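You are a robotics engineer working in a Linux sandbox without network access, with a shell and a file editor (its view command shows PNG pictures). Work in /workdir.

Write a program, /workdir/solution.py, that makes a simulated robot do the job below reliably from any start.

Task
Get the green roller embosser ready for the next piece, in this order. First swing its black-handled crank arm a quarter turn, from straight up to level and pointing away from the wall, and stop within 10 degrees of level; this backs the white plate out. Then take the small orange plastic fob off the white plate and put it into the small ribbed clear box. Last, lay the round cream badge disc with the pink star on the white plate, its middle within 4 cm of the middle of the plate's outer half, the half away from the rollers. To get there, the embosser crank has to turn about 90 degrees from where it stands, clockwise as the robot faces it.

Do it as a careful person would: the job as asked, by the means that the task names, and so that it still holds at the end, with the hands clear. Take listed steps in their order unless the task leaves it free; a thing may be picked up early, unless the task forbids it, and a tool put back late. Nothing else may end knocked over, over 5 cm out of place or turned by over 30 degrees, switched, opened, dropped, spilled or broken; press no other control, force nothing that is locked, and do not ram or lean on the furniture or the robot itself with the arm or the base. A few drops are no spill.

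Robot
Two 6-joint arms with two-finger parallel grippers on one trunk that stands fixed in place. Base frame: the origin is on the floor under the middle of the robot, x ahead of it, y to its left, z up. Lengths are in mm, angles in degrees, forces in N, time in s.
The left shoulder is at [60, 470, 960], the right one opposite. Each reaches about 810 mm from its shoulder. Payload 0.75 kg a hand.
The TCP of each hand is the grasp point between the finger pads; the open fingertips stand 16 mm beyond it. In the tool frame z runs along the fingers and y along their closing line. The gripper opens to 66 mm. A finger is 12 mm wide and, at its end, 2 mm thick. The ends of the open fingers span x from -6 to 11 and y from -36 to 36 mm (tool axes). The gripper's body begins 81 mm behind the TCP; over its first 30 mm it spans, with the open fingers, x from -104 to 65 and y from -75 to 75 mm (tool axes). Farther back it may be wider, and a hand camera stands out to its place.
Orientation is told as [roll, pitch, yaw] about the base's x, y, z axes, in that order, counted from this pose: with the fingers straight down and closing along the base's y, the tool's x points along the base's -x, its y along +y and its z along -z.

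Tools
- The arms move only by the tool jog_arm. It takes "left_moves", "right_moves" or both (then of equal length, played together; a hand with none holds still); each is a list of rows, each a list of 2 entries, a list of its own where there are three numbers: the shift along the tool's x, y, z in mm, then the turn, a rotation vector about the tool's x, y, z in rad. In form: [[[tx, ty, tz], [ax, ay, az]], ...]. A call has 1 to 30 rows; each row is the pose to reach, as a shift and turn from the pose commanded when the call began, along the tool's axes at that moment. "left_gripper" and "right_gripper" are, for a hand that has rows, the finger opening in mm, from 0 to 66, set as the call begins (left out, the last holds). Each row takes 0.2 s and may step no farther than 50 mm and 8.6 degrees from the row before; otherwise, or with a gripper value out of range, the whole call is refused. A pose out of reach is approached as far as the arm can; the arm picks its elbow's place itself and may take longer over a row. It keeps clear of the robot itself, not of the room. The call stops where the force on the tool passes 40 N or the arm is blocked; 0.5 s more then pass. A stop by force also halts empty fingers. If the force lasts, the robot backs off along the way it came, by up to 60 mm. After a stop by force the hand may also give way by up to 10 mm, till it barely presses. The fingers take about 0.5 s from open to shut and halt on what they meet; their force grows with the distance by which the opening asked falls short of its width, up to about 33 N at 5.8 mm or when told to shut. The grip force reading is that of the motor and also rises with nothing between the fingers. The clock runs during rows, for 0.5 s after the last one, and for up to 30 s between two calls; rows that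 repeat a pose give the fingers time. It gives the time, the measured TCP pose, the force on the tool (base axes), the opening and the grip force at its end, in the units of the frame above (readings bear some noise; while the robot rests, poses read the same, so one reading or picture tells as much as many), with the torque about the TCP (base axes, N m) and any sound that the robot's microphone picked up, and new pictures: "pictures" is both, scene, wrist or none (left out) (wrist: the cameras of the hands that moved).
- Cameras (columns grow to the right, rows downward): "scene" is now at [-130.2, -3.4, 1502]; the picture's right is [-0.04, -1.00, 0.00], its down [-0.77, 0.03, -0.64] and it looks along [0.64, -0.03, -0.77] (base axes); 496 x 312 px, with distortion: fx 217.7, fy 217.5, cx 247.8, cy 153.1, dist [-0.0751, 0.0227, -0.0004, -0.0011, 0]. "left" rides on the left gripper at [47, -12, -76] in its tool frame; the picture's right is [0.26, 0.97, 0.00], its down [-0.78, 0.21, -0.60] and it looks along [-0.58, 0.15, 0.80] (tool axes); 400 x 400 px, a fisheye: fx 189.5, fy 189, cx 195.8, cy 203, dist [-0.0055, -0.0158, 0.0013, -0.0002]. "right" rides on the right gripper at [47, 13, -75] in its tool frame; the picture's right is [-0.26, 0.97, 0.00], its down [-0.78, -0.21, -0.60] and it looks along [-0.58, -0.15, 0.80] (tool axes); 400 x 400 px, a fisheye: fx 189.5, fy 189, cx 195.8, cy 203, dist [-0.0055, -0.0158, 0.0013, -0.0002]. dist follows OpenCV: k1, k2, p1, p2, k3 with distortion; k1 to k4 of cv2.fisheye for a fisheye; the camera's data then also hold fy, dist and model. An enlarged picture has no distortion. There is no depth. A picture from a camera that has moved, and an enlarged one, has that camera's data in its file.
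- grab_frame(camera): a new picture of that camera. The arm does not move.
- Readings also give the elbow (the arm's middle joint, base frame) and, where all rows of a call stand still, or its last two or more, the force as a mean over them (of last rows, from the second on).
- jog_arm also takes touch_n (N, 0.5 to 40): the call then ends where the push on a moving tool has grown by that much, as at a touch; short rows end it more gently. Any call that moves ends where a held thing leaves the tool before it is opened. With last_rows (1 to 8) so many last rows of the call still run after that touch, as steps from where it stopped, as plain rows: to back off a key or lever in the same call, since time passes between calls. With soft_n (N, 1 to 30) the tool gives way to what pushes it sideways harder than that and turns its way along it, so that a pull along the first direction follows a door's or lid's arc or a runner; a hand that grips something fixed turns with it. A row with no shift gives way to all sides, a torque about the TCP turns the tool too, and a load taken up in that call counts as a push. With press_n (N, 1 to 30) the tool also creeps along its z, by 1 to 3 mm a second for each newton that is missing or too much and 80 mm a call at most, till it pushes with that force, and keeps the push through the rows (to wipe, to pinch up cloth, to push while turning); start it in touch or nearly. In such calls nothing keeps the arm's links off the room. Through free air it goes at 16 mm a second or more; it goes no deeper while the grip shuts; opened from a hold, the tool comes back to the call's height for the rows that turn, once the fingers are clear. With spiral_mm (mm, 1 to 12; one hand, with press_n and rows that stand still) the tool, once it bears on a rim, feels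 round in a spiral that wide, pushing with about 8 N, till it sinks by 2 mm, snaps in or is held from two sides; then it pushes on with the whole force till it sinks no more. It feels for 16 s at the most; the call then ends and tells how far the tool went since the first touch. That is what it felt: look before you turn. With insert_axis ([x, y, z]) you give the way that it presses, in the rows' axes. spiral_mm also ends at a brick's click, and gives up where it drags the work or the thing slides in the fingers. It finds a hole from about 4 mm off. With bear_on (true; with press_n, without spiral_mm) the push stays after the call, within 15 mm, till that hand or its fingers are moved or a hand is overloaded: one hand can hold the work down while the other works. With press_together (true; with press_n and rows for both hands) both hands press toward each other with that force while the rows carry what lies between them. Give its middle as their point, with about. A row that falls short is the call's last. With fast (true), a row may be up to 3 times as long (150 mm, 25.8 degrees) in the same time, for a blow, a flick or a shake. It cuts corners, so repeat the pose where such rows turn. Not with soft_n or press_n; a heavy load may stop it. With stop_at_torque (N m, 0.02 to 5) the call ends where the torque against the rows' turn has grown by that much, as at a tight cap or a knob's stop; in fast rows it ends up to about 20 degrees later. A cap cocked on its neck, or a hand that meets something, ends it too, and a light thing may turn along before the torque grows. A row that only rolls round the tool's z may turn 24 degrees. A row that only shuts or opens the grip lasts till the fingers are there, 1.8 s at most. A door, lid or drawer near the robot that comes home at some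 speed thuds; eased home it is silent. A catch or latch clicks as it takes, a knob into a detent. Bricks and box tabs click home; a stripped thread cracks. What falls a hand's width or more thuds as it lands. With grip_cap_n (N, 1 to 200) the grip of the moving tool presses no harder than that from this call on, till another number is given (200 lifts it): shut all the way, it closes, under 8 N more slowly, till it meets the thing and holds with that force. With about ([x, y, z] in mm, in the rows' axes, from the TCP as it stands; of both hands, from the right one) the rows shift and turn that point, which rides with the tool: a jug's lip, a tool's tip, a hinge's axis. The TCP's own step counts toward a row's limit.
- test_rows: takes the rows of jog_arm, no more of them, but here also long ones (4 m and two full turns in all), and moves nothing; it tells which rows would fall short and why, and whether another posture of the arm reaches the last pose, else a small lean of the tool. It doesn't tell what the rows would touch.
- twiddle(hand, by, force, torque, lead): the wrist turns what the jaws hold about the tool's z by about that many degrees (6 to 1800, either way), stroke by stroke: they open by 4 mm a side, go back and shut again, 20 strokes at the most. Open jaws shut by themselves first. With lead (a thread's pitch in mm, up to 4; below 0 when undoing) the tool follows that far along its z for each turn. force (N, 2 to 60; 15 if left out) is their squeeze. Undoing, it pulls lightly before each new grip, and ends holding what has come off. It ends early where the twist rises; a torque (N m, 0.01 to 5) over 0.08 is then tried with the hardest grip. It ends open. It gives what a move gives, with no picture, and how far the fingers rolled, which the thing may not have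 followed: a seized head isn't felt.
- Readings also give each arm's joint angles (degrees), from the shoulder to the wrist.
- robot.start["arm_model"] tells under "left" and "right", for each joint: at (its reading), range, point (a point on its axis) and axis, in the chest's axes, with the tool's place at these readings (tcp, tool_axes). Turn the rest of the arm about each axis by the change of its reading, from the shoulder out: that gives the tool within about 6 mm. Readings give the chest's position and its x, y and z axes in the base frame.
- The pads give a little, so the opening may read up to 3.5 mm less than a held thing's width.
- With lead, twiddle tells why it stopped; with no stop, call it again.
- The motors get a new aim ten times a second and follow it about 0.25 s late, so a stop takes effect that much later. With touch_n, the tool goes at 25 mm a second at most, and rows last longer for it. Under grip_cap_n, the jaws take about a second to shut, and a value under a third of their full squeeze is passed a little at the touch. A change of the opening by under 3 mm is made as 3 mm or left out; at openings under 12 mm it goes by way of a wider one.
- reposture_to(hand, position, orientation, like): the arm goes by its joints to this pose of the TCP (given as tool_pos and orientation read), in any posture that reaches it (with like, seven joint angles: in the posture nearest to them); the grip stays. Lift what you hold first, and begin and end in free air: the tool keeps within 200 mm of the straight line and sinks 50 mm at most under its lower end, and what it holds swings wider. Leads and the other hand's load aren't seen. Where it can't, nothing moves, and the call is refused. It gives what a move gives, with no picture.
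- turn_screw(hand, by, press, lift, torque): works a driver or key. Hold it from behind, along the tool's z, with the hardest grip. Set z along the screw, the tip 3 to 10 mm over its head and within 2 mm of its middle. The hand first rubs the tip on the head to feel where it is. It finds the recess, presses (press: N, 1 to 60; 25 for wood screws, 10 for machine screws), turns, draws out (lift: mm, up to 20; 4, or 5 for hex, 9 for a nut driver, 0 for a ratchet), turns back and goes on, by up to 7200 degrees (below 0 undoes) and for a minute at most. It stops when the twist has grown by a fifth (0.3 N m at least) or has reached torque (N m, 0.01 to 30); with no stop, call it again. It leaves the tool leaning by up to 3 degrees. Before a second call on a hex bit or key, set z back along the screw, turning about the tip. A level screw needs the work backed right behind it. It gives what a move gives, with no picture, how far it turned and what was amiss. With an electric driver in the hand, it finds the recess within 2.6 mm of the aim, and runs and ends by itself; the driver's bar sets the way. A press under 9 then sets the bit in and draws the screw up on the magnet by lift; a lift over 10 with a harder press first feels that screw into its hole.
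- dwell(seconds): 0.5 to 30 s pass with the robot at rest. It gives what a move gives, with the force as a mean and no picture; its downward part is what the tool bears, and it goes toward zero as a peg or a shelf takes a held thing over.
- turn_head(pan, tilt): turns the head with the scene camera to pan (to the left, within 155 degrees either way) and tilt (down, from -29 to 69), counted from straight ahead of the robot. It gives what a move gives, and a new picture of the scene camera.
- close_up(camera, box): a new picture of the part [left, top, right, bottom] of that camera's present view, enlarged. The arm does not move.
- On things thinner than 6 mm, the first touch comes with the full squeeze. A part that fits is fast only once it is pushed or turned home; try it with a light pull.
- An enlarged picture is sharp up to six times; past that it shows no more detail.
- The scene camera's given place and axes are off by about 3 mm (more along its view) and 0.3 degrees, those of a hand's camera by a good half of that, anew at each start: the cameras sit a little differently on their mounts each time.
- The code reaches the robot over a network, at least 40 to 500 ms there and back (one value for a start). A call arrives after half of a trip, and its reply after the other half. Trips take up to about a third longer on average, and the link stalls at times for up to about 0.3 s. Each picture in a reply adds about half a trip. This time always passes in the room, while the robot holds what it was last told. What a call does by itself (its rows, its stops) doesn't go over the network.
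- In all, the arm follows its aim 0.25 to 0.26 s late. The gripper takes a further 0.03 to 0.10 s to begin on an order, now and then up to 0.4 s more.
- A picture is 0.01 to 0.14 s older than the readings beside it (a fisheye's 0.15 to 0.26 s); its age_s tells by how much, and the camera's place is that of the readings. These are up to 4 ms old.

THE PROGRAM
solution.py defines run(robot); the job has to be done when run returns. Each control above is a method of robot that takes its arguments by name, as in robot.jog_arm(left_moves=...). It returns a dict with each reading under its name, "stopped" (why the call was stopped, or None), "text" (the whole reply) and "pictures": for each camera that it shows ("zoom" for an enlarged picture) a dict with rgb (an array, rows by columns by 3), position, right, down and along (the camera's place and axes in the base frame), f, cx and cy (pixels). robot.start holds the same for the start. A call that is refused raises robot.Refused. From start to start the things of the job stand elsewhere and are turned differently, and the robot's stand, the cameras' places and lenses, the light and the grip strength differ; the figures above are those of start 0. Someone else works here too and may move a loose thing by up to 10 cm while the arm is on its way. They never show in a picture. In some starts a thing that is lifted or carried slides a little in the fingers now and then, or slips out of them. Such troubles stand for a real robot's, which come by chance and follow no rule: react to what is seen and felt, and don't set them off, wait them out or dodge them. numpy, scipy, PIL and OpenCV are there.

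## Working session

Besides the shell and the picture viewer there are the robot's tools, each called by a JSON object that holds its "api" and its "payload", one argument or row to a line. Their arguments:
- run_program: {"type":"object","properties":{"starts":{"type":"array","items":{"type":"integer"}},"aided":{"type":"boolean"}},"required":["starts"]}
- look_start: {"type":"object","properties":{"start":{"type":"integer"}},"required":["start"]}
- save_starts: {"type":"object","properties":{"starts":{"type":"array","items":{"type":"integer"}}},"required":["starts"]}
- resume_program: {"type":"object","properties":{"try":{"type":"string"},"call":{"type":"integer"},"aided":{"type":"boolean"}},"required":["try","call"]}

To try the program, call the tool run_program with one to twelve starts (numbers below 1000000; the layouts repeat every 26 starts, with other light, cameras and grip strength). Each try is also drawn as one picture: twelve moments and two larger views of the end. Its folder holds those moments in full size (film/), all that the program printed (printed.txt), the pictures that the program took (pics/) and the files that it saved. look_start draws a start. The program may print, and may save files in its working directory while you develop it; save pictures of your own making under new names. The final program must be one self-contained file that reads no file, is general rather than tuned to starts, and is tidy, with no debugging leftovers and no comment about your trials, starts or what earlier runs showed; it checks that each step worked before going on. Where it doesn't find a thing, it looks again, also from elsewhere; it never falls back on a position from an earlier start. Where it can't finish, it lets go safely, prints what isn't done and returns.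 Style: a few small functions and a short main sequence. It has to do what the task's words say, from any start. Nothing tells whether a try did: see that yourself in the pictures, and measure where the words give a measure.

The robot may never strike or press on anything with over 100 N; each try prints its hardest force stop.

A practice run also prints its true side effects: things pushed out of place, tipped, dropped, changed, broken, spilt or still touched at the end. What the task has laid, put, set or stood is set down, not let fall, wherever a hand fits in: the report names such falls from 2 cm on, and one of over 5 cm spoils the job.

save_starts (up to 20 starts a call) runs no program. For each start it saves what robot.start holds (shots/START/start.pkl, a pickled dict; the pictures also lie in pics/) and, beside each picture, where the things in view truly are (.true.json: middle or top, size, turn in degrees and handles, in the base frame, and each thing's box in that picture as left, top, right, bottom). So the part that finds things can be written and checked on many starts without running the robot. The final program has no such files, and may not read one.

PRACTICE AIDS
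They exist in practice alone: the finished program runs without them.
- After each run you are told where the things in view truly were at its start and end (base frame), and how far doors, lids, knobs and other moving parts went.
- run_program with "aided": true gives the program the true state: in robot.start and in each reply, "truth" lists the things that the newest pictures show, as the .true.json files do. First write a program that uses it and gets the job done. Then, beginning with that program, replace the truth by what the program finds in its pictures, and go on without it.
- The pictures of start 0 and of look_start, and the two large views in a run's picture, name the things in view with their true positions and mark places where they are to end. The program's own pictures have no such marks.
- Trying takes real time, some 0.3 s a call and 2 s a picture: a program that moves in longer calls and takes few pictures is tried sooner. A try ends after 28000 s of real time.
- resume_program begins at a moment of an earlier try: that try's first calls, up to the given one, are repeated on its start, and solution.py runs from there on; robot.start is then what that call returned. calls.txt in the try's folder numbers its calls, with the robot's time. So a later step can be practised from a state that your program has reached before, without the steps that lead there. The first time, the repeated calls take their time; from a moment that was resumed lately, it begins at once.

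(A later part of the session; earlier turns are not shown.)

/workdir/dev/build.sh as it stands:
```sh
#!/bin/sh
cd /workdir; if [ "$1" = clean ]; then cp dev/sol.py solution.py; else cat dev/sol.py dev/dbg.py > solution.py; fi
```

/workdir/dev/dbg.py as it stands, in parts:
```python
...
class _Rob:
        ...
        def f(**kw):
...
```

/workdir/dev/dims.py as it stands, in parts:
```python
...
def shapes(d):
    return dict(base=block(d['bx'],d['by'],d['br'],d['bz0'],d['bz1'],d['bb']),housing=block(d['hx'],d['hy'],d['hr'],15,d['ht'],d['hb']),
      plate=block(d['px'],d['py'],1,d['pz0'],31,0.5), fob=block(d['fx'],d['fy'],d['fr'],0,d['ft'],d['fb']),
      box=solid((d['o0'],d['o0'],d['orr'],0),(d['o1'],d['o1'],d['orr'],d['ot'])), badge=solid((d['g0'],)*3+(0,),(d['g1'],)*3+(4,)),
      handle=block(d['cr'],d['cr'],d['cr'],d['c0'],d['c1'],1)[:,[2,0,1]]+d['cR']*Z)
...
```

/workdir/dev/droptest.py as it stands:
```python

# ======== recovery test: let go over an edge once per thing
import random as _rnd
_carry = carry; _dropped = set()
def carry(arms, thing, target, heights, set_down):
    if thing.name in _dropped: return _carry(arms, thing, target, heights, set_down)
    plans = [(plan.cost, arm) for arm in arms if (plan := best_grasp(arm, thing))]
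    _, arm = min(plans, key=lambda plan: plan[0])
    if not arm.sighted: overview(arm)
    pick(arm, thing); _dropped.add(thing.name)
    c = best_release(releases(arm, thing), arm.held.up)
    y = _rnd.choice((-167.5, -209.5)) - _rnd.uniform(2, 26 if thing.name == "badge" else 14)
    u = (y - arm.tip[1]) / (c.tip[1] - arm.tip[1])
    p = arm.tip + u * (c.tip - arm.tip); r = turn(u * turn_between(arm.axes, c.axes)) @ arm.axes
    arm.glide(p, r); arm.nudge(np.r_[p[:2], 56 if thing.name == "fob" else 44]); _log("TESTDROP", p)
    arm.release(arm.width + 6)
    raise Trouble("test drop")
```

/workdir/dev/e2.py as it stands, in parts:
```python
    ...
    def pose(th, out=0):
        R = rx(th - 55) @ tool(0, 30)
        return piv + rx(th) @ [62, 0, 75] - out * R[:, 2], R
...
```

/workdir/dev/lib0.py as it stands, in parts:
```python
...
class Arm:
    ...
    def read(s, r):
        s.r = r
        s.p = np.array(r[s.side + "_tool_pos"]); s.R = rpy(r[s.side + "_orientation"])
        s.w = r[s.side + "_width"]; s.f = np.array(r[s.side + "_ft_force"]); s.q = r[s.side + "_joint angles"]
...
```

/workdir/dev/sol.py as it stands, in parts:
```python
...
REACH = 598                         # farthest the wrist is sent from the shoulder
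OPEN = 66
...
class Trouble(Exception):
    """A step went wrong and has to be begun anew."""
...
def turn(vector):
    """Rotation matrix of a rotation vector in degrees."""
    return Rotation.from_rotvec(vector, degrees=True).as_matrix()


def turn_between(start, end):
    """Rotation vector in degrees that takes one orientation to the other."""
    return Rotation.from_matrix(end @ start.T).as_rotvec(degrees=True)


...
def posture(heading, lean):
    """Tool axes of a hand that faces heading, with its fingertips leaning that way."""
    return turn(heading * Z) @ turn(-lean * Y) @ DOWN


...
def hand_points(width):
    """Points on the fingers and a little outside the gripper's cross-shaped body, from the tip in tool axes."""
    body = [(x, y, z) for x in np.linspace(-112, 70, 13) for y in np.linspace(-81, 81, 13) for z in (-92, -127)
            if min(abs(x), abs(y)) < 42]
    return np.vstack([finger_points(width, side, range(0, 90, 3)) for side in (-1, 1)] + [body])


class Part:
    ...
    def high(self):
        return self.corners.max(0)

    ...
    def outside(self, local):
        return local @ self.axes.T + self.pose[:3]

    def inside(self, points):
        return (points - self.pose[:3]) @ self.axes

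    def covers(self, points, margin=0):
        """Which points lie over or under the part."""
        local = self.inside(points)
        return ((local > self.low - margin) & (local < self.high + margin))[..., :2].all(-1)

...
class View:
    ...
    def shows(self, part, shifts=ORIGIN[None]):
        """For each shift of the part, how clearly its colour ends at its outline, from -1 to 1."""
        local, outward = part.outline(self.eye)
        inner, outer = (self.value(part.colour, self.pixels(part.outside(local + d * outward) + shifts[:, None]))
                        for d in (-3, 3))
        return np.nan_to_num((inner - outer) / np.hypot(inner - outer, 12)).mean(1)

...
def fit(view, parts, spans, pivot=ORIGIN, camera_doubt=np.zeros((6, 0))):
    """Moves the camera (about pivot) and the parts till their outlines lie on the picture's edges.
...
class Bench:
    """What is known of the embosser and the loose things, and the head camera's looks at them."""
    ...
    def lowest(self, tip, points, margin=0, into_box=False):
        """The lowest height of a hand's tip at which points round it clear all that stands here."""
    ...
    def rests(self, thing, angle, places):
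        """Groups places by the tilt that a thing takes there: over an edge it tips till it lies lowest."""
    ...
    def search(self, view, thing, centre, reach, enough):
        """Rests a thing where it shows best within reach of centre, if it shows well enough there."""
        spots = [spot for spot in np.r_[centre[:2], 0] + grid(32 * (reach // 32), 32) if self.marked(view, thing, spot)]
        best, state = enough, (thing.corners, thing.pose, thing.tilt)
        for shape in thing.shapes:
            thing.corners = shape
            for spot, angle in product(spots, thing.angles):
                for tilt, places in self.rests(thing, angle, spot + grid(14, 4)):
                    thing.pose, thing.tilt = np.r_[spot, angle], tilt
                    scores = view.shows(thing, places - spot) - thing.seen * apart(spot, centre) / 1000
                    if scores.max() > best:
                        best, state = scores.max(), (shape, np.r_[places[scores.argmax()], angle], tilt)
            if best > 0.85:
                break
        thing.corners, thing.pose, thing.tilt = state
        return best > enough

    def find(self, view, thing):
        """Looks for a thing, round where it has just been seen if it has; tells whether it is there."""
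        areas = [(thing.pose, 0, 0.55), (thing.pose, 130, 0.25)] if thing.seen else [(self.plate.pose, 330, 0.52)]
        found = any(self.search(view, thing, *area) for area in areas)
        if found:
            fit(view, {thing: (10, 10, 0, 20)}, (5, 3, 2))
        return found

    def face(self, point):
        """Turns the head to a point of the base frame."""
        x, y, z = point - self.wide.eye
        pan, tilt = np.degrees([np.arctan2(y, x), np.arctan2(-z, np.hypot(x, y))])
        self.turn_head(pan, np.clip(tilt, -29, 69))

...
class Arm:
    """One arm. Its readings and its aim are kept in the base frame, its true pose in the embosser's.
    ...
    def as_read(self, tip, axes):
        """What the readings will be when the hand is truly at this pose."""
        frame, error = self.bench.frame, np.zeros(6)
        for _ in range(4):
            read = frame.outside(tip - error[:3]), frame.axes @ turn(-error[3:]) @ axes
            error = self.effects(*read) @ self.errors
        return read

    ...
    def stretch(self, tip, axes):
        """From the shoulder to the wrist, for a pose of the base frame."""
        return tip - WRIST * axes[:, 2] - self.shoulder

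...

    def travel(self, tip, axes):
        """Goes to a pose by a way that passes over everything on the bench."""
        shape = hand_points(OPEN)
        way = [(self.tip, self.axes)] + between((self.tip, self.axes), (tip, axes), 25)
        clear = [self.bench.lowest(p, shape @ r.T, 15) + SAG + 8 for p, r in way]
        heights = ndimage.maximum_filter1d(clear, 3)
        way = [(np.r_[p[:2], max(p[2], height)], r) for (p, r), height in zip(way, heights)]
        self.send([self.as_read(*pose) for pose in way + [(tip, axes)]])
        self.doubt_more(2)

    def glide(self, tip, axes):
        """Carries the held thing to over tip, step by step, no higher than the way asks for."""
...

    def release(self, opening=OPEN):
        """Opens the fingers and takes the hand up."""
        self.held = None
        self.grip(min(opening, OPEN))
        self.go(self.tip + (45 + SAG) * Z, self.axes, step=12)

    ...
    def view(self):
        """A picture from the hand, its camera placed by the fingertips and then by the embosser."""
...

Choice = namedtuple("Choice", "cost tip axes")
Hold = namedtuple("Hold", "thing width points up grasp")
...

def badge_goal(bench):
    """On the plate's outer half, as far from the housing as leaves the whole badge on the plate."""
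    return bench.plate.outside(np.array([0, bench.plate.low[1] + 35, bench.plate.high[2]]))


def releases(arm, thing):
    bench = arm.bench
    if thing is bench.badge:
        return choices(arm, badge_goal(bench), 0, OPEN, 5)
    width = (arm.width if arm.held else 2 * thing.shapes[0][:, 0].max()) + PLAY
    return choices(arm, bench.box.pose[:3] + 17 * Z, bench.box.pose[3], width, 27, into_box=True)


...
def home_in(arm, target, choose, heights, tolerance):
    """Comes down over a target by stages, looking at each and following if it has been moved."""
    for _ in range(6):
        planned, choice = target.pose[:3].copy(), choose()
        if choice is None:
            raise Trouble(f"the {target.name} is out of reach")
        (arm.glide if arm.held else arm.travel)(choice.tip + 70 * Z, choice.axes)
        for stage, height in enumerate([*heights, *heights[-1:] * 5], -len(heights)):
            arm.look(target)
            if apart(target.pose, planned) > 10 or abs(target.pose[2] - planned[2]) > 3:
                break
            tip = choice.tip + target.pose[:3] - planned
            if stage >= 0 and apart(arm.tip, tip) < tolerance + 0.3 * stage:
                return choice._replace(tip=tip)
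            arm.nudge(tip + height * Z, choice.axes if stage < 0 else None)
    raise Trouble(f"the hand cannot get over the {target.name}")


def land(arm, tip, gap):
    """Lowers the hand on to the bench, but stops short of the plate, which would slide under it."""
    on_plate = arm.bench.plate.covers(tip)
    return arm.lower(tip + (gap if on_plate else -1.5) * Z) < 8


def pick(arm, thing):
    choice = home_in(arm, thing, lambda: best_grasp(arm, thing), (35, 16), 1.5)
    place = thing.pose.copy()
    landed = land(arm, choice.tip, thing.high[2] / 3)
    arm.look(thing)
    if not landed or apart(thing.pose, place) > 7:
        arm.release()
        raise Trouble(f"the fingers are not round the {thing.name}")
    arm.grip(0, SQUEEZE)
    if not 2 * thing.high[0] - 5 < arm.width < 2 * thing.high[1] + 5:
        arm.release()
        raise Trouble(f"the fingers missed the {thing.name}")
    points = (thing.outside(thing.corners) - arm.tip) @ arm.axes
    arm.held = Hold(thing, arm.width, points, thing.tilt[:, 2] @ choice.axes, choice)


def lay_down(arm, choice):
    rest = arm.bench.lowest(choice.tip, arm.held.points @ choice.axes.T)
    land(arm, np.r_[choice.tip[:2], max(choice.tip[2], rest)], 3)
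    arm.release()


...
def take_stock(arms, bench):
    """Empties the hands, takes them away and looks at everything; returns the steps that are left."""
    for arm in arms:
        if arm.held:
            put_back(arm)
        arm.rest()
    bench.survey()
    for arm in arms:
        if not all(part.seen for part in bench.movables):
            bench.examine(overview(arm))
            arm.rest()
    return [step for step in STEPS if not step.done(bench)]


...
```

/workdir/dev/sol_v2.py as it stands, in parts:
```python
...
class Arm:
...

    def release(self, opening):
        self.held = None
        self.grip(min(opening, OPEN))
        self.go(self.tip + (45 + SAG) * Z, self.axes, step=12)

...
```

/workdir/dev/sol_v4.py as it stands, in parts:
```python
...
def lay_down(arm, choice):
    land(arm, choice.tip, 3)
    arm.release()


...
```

```bash
cd /workdir; cat > dev/brief.sh <<'E'
#!/bin/sh
# brief.sh run from-pattern nlines
awk "/$2/{p=1} p" runs/$1/log.txt | egrep 'TESTDROP|SURVEY|LOOK|HOMED|!! (pick|carry|send)|TRUE [a-z]|LAND' | sed 's/ e\[.*d\[[^]]*\]//; s/frame\[[^]]*\]//; s/lag\[[^]]*\]//; s/badge\[ -[89][^ ]* [^]]*\][0-9.]*//; s/ f\[[^]]*\]//; s/  */ /g' | cut -c1-190 | head -$3
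E
chmod +x dev/brief.sh; echo 18; dev/brief.sh 017_start18 TESTDROP 12; echo 19; dev/brief.sh 017_start19 TESTDROP 28; echo 20; dev/brief.sh 017_start20 TESTDROP 20
```

```text
18
TESTDROP [ 43.1 -217.8 21.1]
 #61 t124 l tip[ 41.5 -215.6 58.1] w35.2 s528 TRUE pre[ 10. -223. 15.]y-159t90
#65 SURVEY crank 88.9 plate -82.4 fob[ 4.2 -222.7 0. 114.9]STAND410.74 box[ 70.6 -274.2 0. 0.1]0.84 
 #67 LOOK fob[ 11.3 -223.2 0. 111.2]STAND28 sc0.77 tip[ 1.5 -221.3 91.4]
 #69 LOOK fob[ 10.6 -222.7 0. 111.1]STAND28 sc0.65 tip[ 12.1 -227.1 60.1]
 #71 LOOK fob[ 19. -219.5 0. 111.3]STAND28 sc0.52 tip[ 11.6 -222. 34.6]
!! pick the fob is out of reach
#74 SURVEY crank 88.9 plate -82.4 fob[ 4.1 -222.8 0. 115. ]STAND410.74 box[ 70.6 -274.2 0. 0.2]0.83 
 #76 LOOK fob[ 10. -223.6 0. 112.8]STAND41 sc0.61 tip[ 3.4 -218.4 91. ]
 #78 LOOK fob[ 7.2 -224.4 0. 110.1]STAND41 sc0.59 tip[ 10.8 -228.8 58.2]
 #80 LOOK fob[ 10.3 -222.8 0. 110.3]STAND28 sc0.61 tip[ 9.1 -224. 39. ]
 #82 LOOK fob[ 4.1 -224.8 0. 110.8]STAND41 sc0.61 tip[ 9. -224.1 37. ]
19
TESTDROP [ 25.4 -181.4 26.8]
 #61 t121 l tip[ 22.2 -179.8 48.1] w35.1 s488 TRUE pre[ 30. -197. 24.]y-51t0
#65 SURVEY crank 88.2 plate -82.1 fob[ 29.5 -196.9 20. 37.5]0.98 box[ 71.3 -273.4 0. 0.6]0.85 
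 #67 LOOK fob[ 30. -196.9 20. 40.5] sc0.98 tip[ 28.1 -192.2 94.2]
 #69 LOOK fob[ 30.2 -196.9 20. 40.1] sc0.98 tip[ 33.2 -200.5 60.8]
 #71 LOOK fob[ 30.6 -197.4 20. 40.2] sc0.89 tip[ 31.1 -198.5 38.6]
 HOMED fob cost 29.2 lean 5 heading -52 tip[ 30.6 -197.4 22.7]
LAND
 #75 t165 l tip[ 30.4 -198.2 21.9] w65.8 s487 TRUE crank 88.6
 #76 LOOK fob[ 31.1 -197.5 20. 39.7] sc0.95 tip[ 30.4 -198.1 21.4]
 #77 t168 l tip[ 28.3 -196. 21.8] w29.8 s487 TRUE pre[ 29. -198. 25.]y-52t0
 #78 t172 l tip[ 26.3 -193.7 46.8] w29.3 s494 TRUE pre[ 27. -196. 50.]y-51t1
 #79 t174 l tip[ 29.9 -197.4 61.1] w29.3 s503 TRUE pre[ 30. -199. 64.]y-51t1
 #80 t175 l tip[ 37.7 -210.4 73. ] w29.3 s509 TRUE pre[ 38. -212. 76.]y-59t2
 #82 t180 l tip[ 45.8 -226.4 65.2] w34.0 s528 TRUE pre[ -19. -230. 4.]y-171t180
!! send the fob slipped out
#86 SURVEY crank 88.3 plate -82.2 fob[ -19.1 -230. 0. 100.1]0.98 box[ 71.2 -273.7 0. 0.7]0.85 
#87 SURVEY crank 88.3 plate -82.2 fob[ -19.1 -230. 0. 100.3]0.98 box[ 71.2 -273.5 0. 0.8]0.85 
#88 SURVEY crank 88.3 plate -82.2 fob[ -19.1 -230.1 0. 100.3]0.98 box[ 71.2 -273.5 0. 0.8]0.86 
#89 SURVEY crank 88.4 plate -82.2 fob[ -19.1 -230. 0. 100.3]0.98 box[ 71.1 -273.5 0. 0.6]0.85 
#90 SURVEY crank 88.3 plate -82.2 fob[ -19.1 -230. 0. 100.2]0.98 box[ 71.2 -273.6 0. 0.9]0.86 
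#91 SURVEY crank 88.3 plate -82.2 fob[ -19.1 -230. 0. 100.2]0.98 box[ 71.2 -273.5 0. 0.8]0.85 
#92 SURVEY crank 88.3 plate -82.2 fob[ -19. -230. 0. 100.1]0.98 box[ 71.3 -273.5 0. 0.8]0.86 
#93 SURVEY crank 88.2 plate -82.2 fob[ -19. -230. 0. 100.1]0.98 box[ 71.2 -273.5 0. 1. ]0.85 
#94 SURVEY crank 88.3 plate -82.2 fob[ -19. -230. 0. 100.3]0.98 box[ 71.2 -273.6 0. 0.7]0.85 
20
TESTDROP [ 18.7 -171.6 28.4]
 #70 t121 l tip[ 14.7 -168.3 47.1] w35.1 s473 TRUE pre[ 16. -185. 31.]y-95t16
#74 SURVEY crank 88.3 plate -82.0 fob[ 15.2 -183.1 26.3 -1.2]TILT[20. 0. 0.]0.98 box[ 70.7 -273.9 0. -0.5]0.85 badge unseen 
 #80 LOOK fob[ 16.1 -184.5 24.8 -6.3]TILT[15. 0. 0.] sc0.98 tip[ 15.7 -181.7 94.8]
 #82 LOOK fob[ 15.2 -183.5 26.3 -4.6]TILT[20. 0. 0.] sc0.97 tip[ 19. -188.1 60.7]
 #84 LOOK fob[ 15.1 -186.4 20. -4. ] sc0.83 tip[ 14.9 -183.2 38.5]
 #86 LOOK fob[ 15.8 -184.3 26.3 -5.8]TILT[15. 0. 0.] sc0.98 tip[ 13.5 -185.5 77.4]
 #88 LOOK fob[ 15.7 -183.6 26.3 -5.5]TILT[20. 0. 0.] sc0.98 tip[ 15. -182.4 93.2]
 #90 LOOK fob[ 15.2 -185.3 20. -4.2] sc0.93 tip[ 18.2 -186.5 64. ]
 #92 LOOK fob[ 15.1 -188.3 20. -3.7] sc0.94 tip[ 13.7 -184.9 76.1]
 #94 LOOK fob[ 15.4 -185.4 20. -4.5] sc0.91 tip[ 17. -189.1 64.8]
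 #96 LOOK fob[ 15.9 -183.3 26.3 -4.8]TILT[20. 0. 0.] sc0.97 tip[ 17.5 -187.6 45.5]
 #98 LOOK fob[ 6.5 -179.6 20. 0.6]STAND41 sc0.61 tip[ 15.3 -182.5 95. ]
 #100 LOOK fob[ 15.7 -184.2 26.7 175. ]TILT[15. 0. 0.] sc0.98 tip[ 5.5 -179.6 77.2]
!! pick the hand cannot get over the fob
#103 SURVEY crank 88.3 plate -81.8 fob[ 15.1 -183.1 26.3 -1.3]TILT[20. 0. 0.]0.98 box[ 71. -273.8 0. -0.4]0.87 
 #105 LOOK fob[ 16.1 -184.4 24.8 -5.8]TILT[15. 0. 0.] sc0.98 tip[ 14.1 -180.3 95.3]
 #107 LOOK fob[ 16.1 -183.7 26.3 -5.3]TILT[20. 0. 0.] sc0.97 tip[ 19.8 -188.6 60.8]
 #109 LOOK fob[ 16.6 -169.9 20. 88. ]STAND41 sc0.72 tip[ 16.7 -184.3 39.4]
 #111 LOOK fob[ 16.2 -183.5 26.3 -4.4]TILT[20. 0. 0.] sc0.98 tip[ 14.1 -168.3 87.9]
```

```bash
cd /workdir; cp dev/sol.py dev/sol_v5.py; python3 - <<'E'
p='dev/sol.py'; s=open(p).read()
def rep(a,b,n=1):
    global s
    assert s.count(a)==n,(a,s.count(a)); s=s.replace(a,b)
def cut(a,b,new):
    global s
    i=s.index(a); j=s.index(b,i); s=s[:i]+new+s[j:]
rep('''        thing.corners, thing.pose, thing.tilt = state
        return best > enough
''','''        thing.corners, thing.pose, thing.tilt = state
        return best > enough and self.refine(view, thing) > 0

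    @staticmethod
    def refine(view, thing):
        """Fits a thing's place and angle to its outline; returns how well it shows."""
        fit(view, {thing: (10, 10, 0, 20)}, (5, 3, 2))
        return view.shows(thing)[0]
''')
cut('    def find(self, view, thing):','    def face(self','''    def find(self, view, thing):
        """Tells whether a thing is there. One that has just been seen is followed unless it shows much better otherwise."""
        if not thing.seen:
            return self.search(view, thing, self.plate.pose, 330, 0.52)
        score = self.refine(view, thing)
        return (score > 0.8 or self.search(view, thing, thing.pose, 0, max(score + 0.2, 0.55)) or score > 0.5
                or self.search(view, thing, thing.pose, 130, max(score + 0.1, 0.25)) or score > 0.3)

''')
cut('Choice = namedtuple','def badge_goal','''Choice = namedtuple("Choice", "cost tip axes opening")
Hold = namedtuple("Hold", "thing width points up grasp")


def choices(arm, point, angle, opening, slack, offsets=(0,), into_box=False):
    """Postures, in steps from this angle, that bring a hand down to at most slack over point.

    The hand may stand ahead of the point by any of the offsets.
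    """
    shape, found = hand_points(opening), []
    x, y, _ = point - arm.bench.frame.inside(arm.shoulder)
    for heading, lean in product(angle + np.arange(0, 360, 15), range(-40, 50, 5)):
        swivel = abs((heading - np.degrees(np.arctan2(y, x)) + 180) % 360 - 180)
        if swivel > 100:
            continue
        axes = posture(heading, lean)
        tips = point + np.outer(offsets, turn(heading * Z)[:, 0])
        gaps = [arm.bench.lowest(tip, shape @ axes.T, into_box=into_box) - point[2] for tip in tips]
        gap, tip = min(gaps), tips[np.argmin(gaps)] + max(min(gaps), -3) * Z
        if gap < slack and (stretch := np.linalg.norm(arm.stretch(*arm.as_read(tip + 40 * Z, axes)))) < REACH - 6:
            strain = (max(stretch - 555, 0) / 15) ** 2
            found.append(Choice(strain + abs(lean) / 8 + swivel / 60 + gap / 2, tip, axes, opening))
    return found


def grasps(arm, thing):
    """Ways to take a thing. The best are wide open and close where it is narrow, along its face."""
    body, up, found = thing.outside(thing.corners), thing.tilt[:, 2], []
    aside = min(thing.high[:2]) / 2
    for opening in OPEN, 52, 40, 22:
        for c in choices(arm, thing.pose[:3], thing.pose[3], opening, thing.high[2] / 2 + 1, (0, -aside, aside)):
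            width = np.ptp(body @ c.axes[:, 1])
            if width + 8 < opening:
                found.append(c._replace(cost=c.cost + width + 60 * abs(up @ c.axes[:, 1]) + 8 * (opening < OPEN)))
    return found


''')
rep("width, 27, into_box=True)","width, 27, (-3, 3, 9, 15), into_box=True)")
rep('''        (arm.glide if arm.held else arm.travel)(choice.tip + 70 * Z, choice.axes)
''','''        if arm.held:
            arm.glide(choice.tip, choice.axes)
        else:
            arm.travel(choice.tip + 70 * Z, choice.axes, choice.opening)
''')
rep("    def travel(self, tip, axes):","    def travel(self, tip, axes, opening=OPEN):")
rep("for pose in way + [(tip, axes)]])","for pose in way + [(tip, axes)]], grip=opening)")
rep("        arm.release()\n        raise Trouble(f\"the fingers are not","        arm.release(choice.opening)\n        raise Trouble(f\"the fingers are not")
rep("        arm.release()\n        raise Trouble(f\"the fingers missed the {thing","        arm.release(choice.opening)\n        raise Trouble(f\"the fingers missed the {thing")
rep("    land(arm, np.r_[choice.tip[:2], max(choice.tip[2], rest)], 3)\n    arm.release()","    land(arm, np.r_[choice.tip[:2], max(choice.tip[2], rest)], 3)\n    arm.release(choice.opening)")
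rep("def release(self, opening=OPEN):","def release(self, opening):")
open(p,'w').write(s)
E
cat > dev/cover.py <<'E'
import sys,time; sys.path.insert(0,'dev')
from sol import *
np.set_printoptions(precision=0,suppress=True,linewidth=170)
class R: start={f'{s}_{k}':v for s in('left','right') for k,v in(('tool_pos',[300,0,1200]),('orientation',[0,0,0]),('width',66),('ft_force',[0,0,0]))}
rng=np.random.default_rng(int(sys.argv[1])); n=bad=0; t0=time.time()
while n<int(sys.argv[2]):
    piv=((460,200),(460,200),(460,250),(460,300),(460,350),(510,250),(510,300),(510,350))[rng.integers(8)]
    b=Bench(R); b.frame.pose=np.array([piv[0]-90,piv[1],800,0.]); b.plate.pose[1]=-82.5; b.handle.pose[3]=90
    b.box.pose=np.array([70,-275,0,0.]); b.box.seen=True; f=b.fob
    k=rng.choice(3,p=[.75,.18,.07]); f.corners=f.shapes[k]; ang=rng.uniform(0,180); pl=np.array([[rng.uniform(-30,140),rng.uniform(-260,-175),0]])
    (f.tilt,p),=b.rests(f,ang,pl); f.pose=np.r_[p[0],ang]
    c=f.outside(f.corners)
    if b.box.covers(c).any() or (k and (f.tilt[2,2]<.99 or p[0,2]>1)): continue
    arms=[Arm(R,s,b) for s in('left','right')]; n+=1
    g=None
    for a in arms[::-1 if piv[1]==200 else 1]:
        if g:=grasps(a,f): break
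    if not g: bad+=1; print(piv,'shape',k,f.pose,'tilt',turn_between(np.eye(3),f.tilt))
print(n,bad,time.time()-t0)
E
python3 dev/cover.py 1 80 > dev/c1.txt & python3 dev/cover.py 2 80; wait; cat dev/c1.txt
```

```text
(510, 250) shape 0 [ 134. -202.    0.  114.] tilt [0. 0. 0.]
(510, 300) shape 0 [ 101. -204.    0.  153.] tilt [0. 0. 0.]
(510, 300) shape 0 [ 120. -208.    0.   60.] tilt [0. 0. 0.]
(460, 300) shape 0 [  25. -236.    0.  146.] tilt [0. 0. 0.]
(510, 350) shape 0 [ 108. -206.    0.  144.] tilt [0. 0. 0.]
(510, 250) shape 0 [ 110. -207.    0.   20.] tilt [0. 0. 0.]
(510, 250) shape 0 [ 104. -203.    0.    8.] tilt [0. 0. 0.]
80 7 107.15795826911926
(460, 200) shape 0 [  -7. -226.    0.   82.] tilt [0. 0. 0.]
(460, 200) shape 0 [ 117. -206.    0.   78.] tilt [0. 0. 0.]
(460, 200) shape 0 [ 102. -193.    6.  175.] tilt [ 0. 25.  0.]
(460, 200) shape 0 [  95. -209.    0.  155.] tilt [0. 0. 0.]
(510, 350) shape 0 [  13. -226.    6.  112.] tilt [-20.   0.   0.]
(510, 350) shape 0 [ 137. -260.    0.   25.] tilt [0. 0. 0.]
(460, 200) shape 1 [  -8. -215.    0.   93.] tilt [0. 0. 0.]
(510, 250) shape 0 [ 126. -206.    0.  156.] tilt [0. 0. 0.]
(510, 300) shape 0 [ 133. -253.    0.  179.] tilt [0. 0. 0.]
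80 9 112.41567277908325
```

```bash
cd /workdir; python3 - <<'E'
p='dev/sol.py'; s=open(p).read()
def rep(a,b,n=1):
    global s
    assert s.count(a)==n,(a,s.count(a)); s=s.replace(a,b)
def cut(a,b,new):
    global s
    i=s.index(a); j=s.index(b,i); s=s[:i]+new+s[j:]
cut('def grasps(arm, thing):','def badge_goal','''def grasps(arm, thing):
    """Ways to take a thing. The best close where it is narrow, along its face, from wide open;
    where room is short the fingers open less and may stand off its middle."""
    body, up, half, found = thing.outside(thing.corners), thing.tilt[:, 2], min(thing.high[:2]), []
    for opening in (o for o in (OPEN, 52, 40, 22) if o > 2 * half + 8):
        offsets, surcharge = ((0,), 0) if opening == OPEN else ((0, -half / 2, half / 2), 8)
        for c in choices(arm, thing.pose[:3], thing.pose[3], opening, thing.high[2] / 2 + 1, offsets):
            width = np.ptp(body @ c.axes[:, 1])
            if opening > width + 8:
                found.append(c._replace(cost=c.cost + width + 60 * abs(up @ c.axes[:, 1]) + surcharge))
    return found


''')
rep("    shape, found = hand_points(opening), []\n","    shape, found = np.vstack([hand_points(opening), *([arm.held.points] if arm.held else [])]), []\n")
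rep("choices(arm, badge_goal(bench), 0, OPEN, 5)","choices(arm, badge_goal(bench), 0, OPEN, 15)")
rep('''    rest = arm.bench.lowest(choice.tip, arm.held.points @ choice.axes.T)
    land(arm, np.r_[choice.tip[:2], max(choice.tip[2], rest)], 3)
''','''    land(arm, choice.tip, 3)
''')
open(p,'w').write(s)
E
python3 dev/tplan.py | grep -v 'badge r'; sh dev/build.sh; cat dev/droptest.py >> solution.py; python3 -c "import solution"
```

```text
(460, 200)
   fob l cost 45.5 lean   5 head  -90 z 31.5 | cost 15.7 lean  30 head  -45 z 24.4 | cost 28.7 lean  45 head  -45 z 35.6 2.0
   fob r cost 32.1 lean  20 head   90 z 32.9 | cost -1.1 lean  -0 head   90 z 14.0 | cost  2.5 lean  20 head   -0 z 14.0 1.9
   badge l cost 58.4 lean   5 head  -75 z  0.5 | cost  1.2 lean  -0 head  -45 z 31.0 |  0.7
(460, 250)
   fob l cost 36.1 lean   5 head  -90 z 31.5 | cost  6.2 lean  20 head  -90 z 14.0 | cost 20.5 lean  35 head  -45 z 29.4 2.1
   fob r cost 38.7 lean  35 head   90 z 34.2 | cost  3.5 lean  10 head   90 z 14.0 | cost  9.0 lean  30 head   45 z 24.4 1.9
   badge l cost 55.1 lean  -0 head  -60 z  0.0 | cost  0.1 lean  -0 head  -45 z 31.0 |  0.7
(460, 300)
   fob l cost 28.7 lean   5 head  -90 z 31.5 | cost -1.2 lean   5 head  -90 z 14.0 | cost 11.8 lean  25 head  -45 z 19.2 1.9
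   fob r cost 46.9 lean  45 head   90 z 34.9 | cost  8.0 lean  25 head   90 z 16.9 | cost 14.5 lean  40 head   45 z 32.4 1.7
   badge l cost 55.0 lean  -0 head  -60 z  0.0 | cost  0.0 lean  -0 head  -45 z 31.0 |  0.7
(460, 350)
   fob l cost 23.9 lean  -0 head  -90 z 31.0 | cost -5.3 lean  -0 head  -90 z 14.0 | cost  6.2 lean  15 head   -0 z 14.0 2.2
   badge l cost 55.0 lean  -0 head  -60 z  0.0 | cost  0.1 lean  -0 head  -45 z 31.0 |  0.6
(510, 250)
   fob l cost 43.1 lean   5 head  -90 z 31.5 | cost 13.1 lean  25 head  -45 z 19.2 | cost 28.1 lean  45 head  -45 z 35.6 1.8
   fob r cost 45.5 lean  45 head   90 z 34.9 | cost  8.2 lean  25 head   90 z 16.9 | cost 14.9 lean  40 head   45 z 32.4 1.9
   badge l cost 55.7 lean  -0 head  -60 z  0.0 | cost  0.0 lean  -0 head  -45 z 31.0 |  0.7
(510, 300)
   fob l cost 36.2 lean   5 head  -90 z 31.5 | cost  6.2 lean  20 head  -45 z 16.4 | cost 21.2 lean  40 head  -45 z 32.4 1.8
   fob r cost 60.5 lean  45 head   75 z 34.9 | cost 11.7 lean  30 head   45 z 24.4 | cost 19.7 lean  45 head   45 z 35.6 2.0
   badge l cost 55.0 lean  -0 head  -60 z  0.0 | cost  0.1 lean  -0 head  -45 z 31.0 |  0.6
(510, 350)
   fob l cost 28.7 lean   5 head  -90 z 31.5 | cost -1.4 lean   5 head   -0 z 14.0 | cost 13.8 lean  25 head  -45 z 19.2 2.1
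   badge l cost 55.2 lean  -0 head  -60 z  0.0 | cost  0.2 lean  -0 head  -45 z 31.0 |  0.5
```

{"api": "run_program", "payload": {
  "starts": [18,19,20,21,22,23],
  "aided": true
}}

```text
start 18: the program ran to its end; ended at 313 s after 156 calls; force stops 0; side effects: none; picture: runs/018_start18/film.png
truly, at the start (base frame, mm): embosser crank middle [501.0, 300.0, 977.0], turned to 180.0 degrees (shut 0.0, open 720.0); prepaid fob middle [370.0, 195.0, 835.0], turned -90.0 degrees; ribbed clear box middle [440.0, 25.0, 825.0], turned -90.0 degrees; printed badge front middle [280.0, 30.0, 802.0], turned -90.0 degrees; embosser platen top top [370.0, 245.0, 831.0], turned 0.0 degrees; glitter shaker middle [510.0, 634.0, 1278.0], turned 8.0 degrees; embosser platen middle [370.0, 245.0, 826.0], slid to 55.0 (shut 0.0, open 220.0); glitter shaker middle [553.0, 634.0, 1278.0], turned 0.0 degrees
truly, at the end (base frame, mm): embosser crank middle [501.0, 248.0, 927.0], turned to 91.8 degrees (shut 0.0, open 720.0); prepaid fob middle [440.0, 30.0, 808.0], turned -92.0 degrees; ribbed clear box middle [440.0, 25.0, 825.0], turned -90.0 degrees; printed badge front middle [369.0, 168.0, 833.0], turned -37.0 degrees; embosser platen top top [370.0, 218.0, 831.0], turned 0.0 degrees; embosser roller middle [370.0, 300.0, 853.0], turned to 73.0 degrees (shut 0.0, open 360.0); glitter shaker middle [510.0, 634.0, 1278.0], turned 8.0 degrees; embosser platen middle [370.0, 218.0, 826.0], slid to 28.0 (shut 0.0, open 220.0); glitter shaker middle [553.0, 634.0, 1278.0], turned 0.0 degrees
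truly, parts that move: embosser crank turns from 0 (shut) to 720 (open) degrees: 180 at the start, 91.8 to 181.3 on the way, 91.8 at the end; embosser platen slides from 0 (shut) to 220 (open) mm: 55 at the start, 28 to 55.4 on the way, 28 at the end; embosser roller turns from 0 (shut) to 360 (open) degrees: 73.3 at the start, 73 to 73.3 on the way, 73 at the end
Trouble: test drop
Trouble: test drop
All done.

start 19: the program ran to its end; ended at 338 s after 167 calls; force stops 0; side effects: none; picture: runs/018_start19/film.png
truly, at the start (base frame, mm): embosser crank middle [501.0, 300.0, 977.0], turned to 180.0 degrees (shut 0.0, open 720.0); prepaid fob middle [370.0, 195.0, 835.0], turned -90.0 degrees; ribbed clear box middle [440.0, 25.0, 825.0], turned -90.0 degrees; printed badge front middle [280.0, 30.0, 802.0], turned -90.0 degrees; embosser platen top top [370.0, 245.0, 831.0], turned 0.0 degrees; glitter shaker middle [510.0, 634.0, 1278.0], turned 8.0 degrees; embosser platen middle [370.0, 245.0, 826.0], slid to 55.0 (shut 0.0, open 220.0)
truly, at the end (base frame, mm): embosser crank middle [501.0, 248.0, 926.0], turned to 91.6 degrees (shut 0.0, open 720.0); prepaid fob middle [439.0, 29.0, 808.0], turned -89.0 degrees; ribbed clear box middle [440.0, 25.0, 825.0], turned -90.0 degrees; printed badge front middle [368.0, 170.0, 833.0], turned -7.0 degrees; embosser platen top top [370.0, 218.0, 831.0], turned 0.0 degrees; embosser roller middle [370.0, 300.0, 853.0], turned to 72.9 degrees (shut 0.0, open 360.0); embosser platen middle [370.0, 218.0, 826.0], slid to 28.0 (shut 0.0, open 220.0)
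truly, parts that move: embosser crank turns from 0 (shut) to 720 (open) degrees: 180 at the start, 91.6 to 180 on the way, 91.6 at the end; embosser platen slides from 0 (shut) to 220 (open) mm: 55 at the start, 28 to 55 on the way, 28 at the end; embosser roller turns from 0 (shut) to 360 (open) degrees: 73.2 at the start, 72.9 to 73.2 on the way, 72.9 at the end
Trouble: test drop
Trouble: the hand camera does not see the badge
Trouble: test drop
All done.

start 20: the program ran to its end; ended at 292 s after 174 calls; force stops 0; side effects: none; picture: runs/018_start20/film.png
truly, at the start (base frame, mm): embosser crank middle [501.0, 300.0, 977.0], turned to 180.0 degrees (shut 0.0, open 720.0); prepaid fob middle [370.0, 195.0, 835.0], turned -90.0 degrees; ribbed clear box middle [440.0, 25.0, 825.0], turned -90.0 degrees; printed badge front middle [280.0, 30.0, 802.0], turned -90.0 degrees; embosser platen top top [370.0, 245.0, 831.0], turned 0.0 degrees; glitter shaker middle [510.0, 634.0, 1278.0], turned 8.0 degrees; embosser platen middle [370.0, 245.0, 826.0], slid to 55.0 (shut 0.0, open 220.0)
truly, at the end (base frame, mm): embosser crank middle [501.0, 248.0, 926.0], turned to 90.7 degrees (shut 0.0, open 720.0); prepaid fob middle [440.0, 27.0, 808.0], turned -90.0 degrees; ribbed clear box middle [440.0, 25.0, 825.0], turned -90.0 degrees; printed badge front middle [369.0, 171.0, 833.0], turned -41.0 degrees; embosser platen top top [370.0, 218.0, 831.0], turned 0.0 degrees; embosser roller middle [370.0, 300.0, 853.0], turned to 72.1 degrees (shut 0.0, open 360.0); embosser platen middle [370.0, 218.0, 826.0], slid to 27.7 (shut 0.0, open 220.0)
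truly, parts that move: embosser crank turns from 0 (shut) to 720 (open) degrees: 180 at the start, 90.7 to 180.6 on the way, 90.7 at the end; embosser platen slides from 0 (shut) to 220 (open) mm: 55 at the start, 27.7 to 55.2 on the way, 27.7 at the end; embosser roller turns from 0 (shut) to 360 (open) degrees: 74.1 at the start, 72.1 to 74.1 on the way, 72.1 at the end
Trouble: test drop
Trouble: test drop
All done.

start 21: the program ran to its end; ended at 286 s after 162 calls; force stops 0; side effects: none; picture: runs/018_start21/film.png
truly, at the start (base frame, mm): embosser crank middle [501.0, 200.0, 977.0], turned to 180.0 degrees (shut 0.0, open 720.0); prepaid fob middle [370.0, 95.0, 835.0], turned -90.0 degrees; ribbed clear box middle [440.0, -75.0, 825.0], turned -90.0 degrees; printed badge front middle [280.0, -70.0, 802.0], turned -90.0 degrees; embosser platen top top [370.0, 145.0, 831.0], turned 0.0 degrees; glitter shaker middle [510.0, 534.0, 1278.0], turned 8.0 degrees; glitter shaker middle [553.0, 534.0, 1278.0], turned 0.0 degrees; glitter shaker middle [598.0, 534.0, 1278.0], turned 3.0 degrees; taped case of key rings middle [570.0, 605.0, 1310.0], turned 0.0 degrees; glitter shaker middle [641.0, 534.0, 1278.0], turned 13.0 degrees; embosser roller middle [370.0, 200.0, 853.0], turned to 143.2 degrees (shut 0.0, open 360.0); glitter shaker middle [699.0, 532.0, 1278.0], turned 12.0 degrees
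truly, at the end (base frame, mm): embosser crank middle [501.0, 148.0, 924.0], turned to 89.2 degrees (shut 0.0, open 720.0); prepaid fob middle [441.0, -80.0, 808.0], turned -176.0 degrees; ribbed clear box middle [439.0, -75.0, 825.0], turned -89.0 degrees; printed badge front middle [371.0, 67.0, 833.0], turned -87.0 degrees; embosser platen top top [370.0, 117.0, 831.0], turned 0.0 degrees; glitter shaker middle [510.0, 534.0, 1278.0], turned 8.0 degrees; glitter shaker middle [553.0, 534.0, 1278.0], turned 0.0 degrees; embosser roller middle [370.0, 200.0, 853.0], turned to 71.0 degrees (shut 0.0, open 360.0); glitter shaker middle [598.0, 534.0, 1278.0], turned 3.0 degrees; taped case of key rings middle [570.0, 605.0, 1310.0], turned 0.0 degrees; glitter shaker middle [641.0, 534.0, 1278.0], turned 13.0 degrees; embosser platen middle [370.0, 117.0, 826.0], slid to 27.3 (shut 0.0, open 220.0)
truly, parts that move: embosser crank turns from 0 (shut) to 720 (open) degrees: 180 at the start, 89.2 to 180 on the way, 89.2 at the end; embosser roller turns from 0 (shut) to 360 (open) degrees: 143.2 at the start, 71 to 143.2 on the way, 71 at the end; embosser platen slides from 0 (shut) to 220 (open) mm: 55 at the start, 27.3 to 55 on the way, 27.3 at the end
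Trouble: test drop
Trouble: test drop
All done.

start 22: the program ran to its end; ended at 364 s after 199 calls; force stops 0; side effects: none; picture: runs/018_start22/film.png
truly, at the start (base frame, mm): embosser crank middle [501.0, 350.0, 977.0], turned to 180.0 degrees (shut 0.0, open 720.0); prepaid fob middle [370.0, 245.0, 835.0], turned -90.0 degrees; ribbed clear box middle [440.0, 75.0, 825.0], turned -90.0 degrees; printed badge front middle [280.0, 80.0, 802.0], turned -90.0 degrees; embosser platen top top [370.0, 295.0, 831.0], turned 0.0 degrees; embosser platen middle [370.0, 295.0, 826.0], slid to 55.0 (shut 0.0, open 220.0); glitter shaker middle [510.0, 684.0, 1278.0], turned 8.0 degrees; glitter shaker middle [553.0, 684.0, 1278.0], turned 0.0 degrees
truly, at the end (base frame, mm): embosser crank middle [501.0, 298.0, 928.0], turned to 92.9 degrees (shut 0.0, open 720.0); prepaid fob middle [432.0, 71.0, 819.0], turned 126.0 degrees; ribbed clear box middle [430.0, 68.0, 825.0], turned -83.0 degrees; printed badge front middle [369.0, 220.0, 833.0], turned -35.0 degrees; embosser platen top top [370.0, 268.0, 831.0], turned 0.0 degrees; embosser roller middle [370.0, 350.0, 853.0], turned to 73.9 degrees (shut 0.0, open 360.0); embosser platen middle [370.0, 268.0, 826.0], slid to 28.4 (shut 0.0, open 220.0); glitter shaker middle [510.0, 684.0, 1278.0], turned 8.0 degrees; glitter shaker middle [553.0, 684.0, 1278.0], turned 0.0 degrees; glitter shaker middle [598.0, 684.0, 1278.0], turned 3.0 degrees
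truly, parts that move: embosser crank turns from 0 (shut) to 720 (open) degrees: 180 at the start, 92.4 to 180.5 on the way, 92.9 at the end; embosser platen slides from 0 (shut) to 220 (open) mm: 55 at the start, 28.2 to 55.1 on the way, 28.4 at the end; embosser roller turns from 0 (shut) to 360 (open) degrees: 73.6 at the start, 73.5 to 73.9 on the way, 73.9 at the end
Trouble: test drop
Trouble: the fingers are not round the fob
Trouble: the fob slipped out
Trouble: test drop
All done.

start 23: the program ran to its end; ended at 367 s after 179 calls; force stops 0; side effects: none; picture: runs/018_start23/film.png
truly, at the start (base frame, mm): embosser crank middle [501.0, 200.0, 977.0], turned to 180.0 degrees (shut 0.0, open 720.0); prepaid fob middle [370.0, 95.0, 835.0], turned -90.0 degrees; ribbed clear box middle [440.0, -75.0, 825.0], turned -90.0 degrees; printed badge front middle [280.0, -70.0, 802.0], turned -90.0 degrees; embosser platen top top [370.0, 145.0, 831.0], turned 0.0 degrees; glitter shaker middle [510.0, 534.0, 1278.0], turned 8.0 degrees; glitter shaker middle [553.0, 534.0, 1278.0], turned 0.0 degrees; glitter shaker middle [598.0, 534.0, 1278.0], turned 3.0 degrees; taped case of key rings middle [570.0, 605.0, 1310.0], turned 0.0 degrees; glitter shaker middle [641.0, 534.0, 1278.0], turned 13.0 degrees; embosser roller middle [370.0, 200.0, 853.0], turned to 143.2 degrees (shut 0.0, open 360.0); glitter shaker middle [699.0, 532.0, 1278.0], turned 12.0 degrees
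truly, at the end (base frame, mm): embosser crank middle [501.0, 148.0, 925.0], turned to 89.6 degrees (shut 0.0, open 720.0); prepaid fob middle [441.0, -78.0, 808.0], turned -89.0 degrees; ribbed clear box middle [440.0, -75.0, 825.0], turned -90.0 degrees; printed badge front middle [369.0, 69.0, 833.0], turned -53.0 degrees; embosser platen top top [370.0, 117.0, 831.0], turned 0.0 degrees; glitter shaker middle [510.0, 534.0, 1278.0], turned 8.0 degrees; glitter shaker middle [553.0, 534.0, 1278.0], turned 0.0 degrees; embosser roller middle [370.0, 200.0, 853.0], turned to 71.3 degrees (shut 0.0, open 360.0); glitter shaker middle [598.0, 534.0, 1278.0], turned 3.0 degrees; taped case of key rings middle [570.0, 605.0, 1310.0], turned 0.0 degrees; glitter shaker middle [641.0, 534.0, 1278.0], turned 13.0 degrees; embosser platen middle [370.0, 117.0, 826.0], slid to 27.4 (shut 0.0, open 220.0)
truly, parts that move: embosser crank turns from 0 (shut) to 720 (open) degrees: 180 at the start, 89.6 to 180.2 on the way, 89.6 at the end; embosser roller turns from 0 (shut) to 360 (open) degrees: 143.2 at the start, 71.3 to 143.2 on the way, 71.3 at the end; embosser platen slides from 0 (shut) to 220 (open) mm: 55 at the start, 27.4 to 55.1 on the way, 27.4 at the end
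Trouble: test drop
Trouble: the fob slipped out
Trouble: test drop
All done.
```

```bash
cd /workdir; ls runs | tail -7; tail -3 solution.py; for s in 22 23; do echo == $s; grep -B7 -A4 -m1 '!! send' runs/018_start$s/log.txt | sed 's/lag\[[^]]*\]//; s/  */ /g' | cut -c1-170; grep -A12 -m1 '!! send' runs/018_start$s/log.txt | grep SURVEY | cut -c1-220; done; grep -h TEXT runs/018_start2[23]/log.txt | cut -c1-600 | head -2
```

```text
017_start20
018_start18
018_start19
018_start20
018_start21
018_start22
018_start23
    arm.glide(p, r); arm.nudge(np.r_[p[:2], 56 if thing.name == "fob" else 44]); _log("TESTDROP", p)
    arm.release(arm.width + 6)
    raise Trouble("test drop")
== 22
 #96 t193 l tip[ 95.4 -218.7 21. ] w66.1 f[ 15.3 -11.5 12.1] s526
 #97 LOOK fob[ 94.6 -218.8 0. 118.2]STAND28 sc0.70 tip[ 95.4 -218.7 21.1] e[ 2.7 -0.8 -2.4 5.4 -2.7 -2.3] d[-0.1 0. 0.1 -0. -0. -0. ]
 #98 t196 l tip[ 93. -216.2 22.9] w27.6 f[-8.9 7.9 -1.5] s527 TRUE pre[ 93. -217. 15.]y29t90 rib[ 64. -275. 25.]y-86t0
GLIDE
RELEASE
 #100 t201 l tip[ 93.6 -214.8 70.7] w31.1 f[-17.1 12.2 -3.1] s542 TRUE pre[ 110. -177. 15.]y66t90 rib[ 60. -282. 25.]y-83t0
 #101 t203 l tip[ 93.3 -213.6 125.2] w31.1 f[-3.8 3.2 -8.1] s564
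!! send the fob slipped out
!! glide the fob slipped out
!! home_in the fob slipped out
 #102 t208 l tip[-89.9 33.6 340.3] w66.1 f[ 1.6 -1.2 -7.8] s460
 #103 t209 l tip[-85.6 41.8 346.8] w66.1 f[ -8.4 5. -10.6] s464
#104 SURVEY frame[370.5 347.7 799.9   0.2] crank 87.5 plate -81.7 fob[ 108.1 -178.8    0.   152.1]STAND280.33 box[  61.7 -280.8    0.     6.1]0.82 badge[ -89.8 -269.9    0.    -2.8]0.93 
== 23
 #84 LOOK fob[ 15.3 -186.6 26.3 0.3]TILT[20. 0. 0.] sc0.99 tip[ 16.2 -187.2 22.5] e[ 0.9 3.1 -2.8 -2.7 -2.5 4.6] d[-0.2 -0.1 -0.1 0.1 -0. 0. ]
 #85 t175 r tip[ 16.9 -190.8 23.3] w29.3 f[-8.1 -9.8 1.2] s539 TRUE pre[ 17. -187. 31.]y-88t16
GLIDE
 TEXT t: 179.0 | left_tool_pos: [281.3, 379.5, 1159.6] | left_orientation: [0.2, -0.2, -0.1] | left_ft_force: [0.0, 0.0, 0.0] | left_mean force: [0.45, 0.23, 0.07] | left
RELEASE
 #87 t181 r tip[ 14.4 -196.2 39.9] w33.0 f[-6.4 -7.8 -5.1] s547 TRUE pre[ 19. -190. 24.]y-83t0
 #88 t184 r tip[ 12.5 -198.6 93.4] w33.0 f[-1.1 -0.6 -8.2] s561
!! send the fob slipped out
!! glide the fob slipped out
!! home_in the fob slipped out
 #89 t189 r tip[ -96.2 -584.1 339. ] w65.9 f[ 1.4 1.9 -8.6] s454
 #90 t190 r tip[ -93.1 -588.2 347.9] w65.9 f[ -8.1 -3.3 -11.7] s461
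#91 SURVEY frame[372.  203.  800.1   0.2] crank 92.4 plate -82.8 fob[  18.8 -189.8   20.     5.5]0.97 box[  70.9 -273.8    0.     0.5]0.85 badge[ -90.2 -269.6    0.    -0.9]0.93 
   TEXT t: 179.0 | left_tool_pos: [281.3, 379.5, 1159.6] | left_orientation: [0.2, -0.2, -0.1] | left_ft_force: [0.0, 0.0, 0.0] | left_mean force: [0.45, 0.23, 0.07] | left_torque: [0.03, -0.01, -0.01] | left_width: 65.9 | left_grip_force: 0.0 | left_joint angles: [22.5, -19.6, 0.0, 90.8, -0.3, 108.8, 22.3] | left_elbow: [19.0, 487.2, 1263.0] | right_tool_pos: [386.8, 4.0, 858.6] | right_orientation: [4.2, -15.5, 88.0] | right_ft_force: [-9.5, -12.1, -2.8] | right_mean force: [-1.01, -1.43, -8.83] | right_torque: [0.24, -0.25, -0.
```

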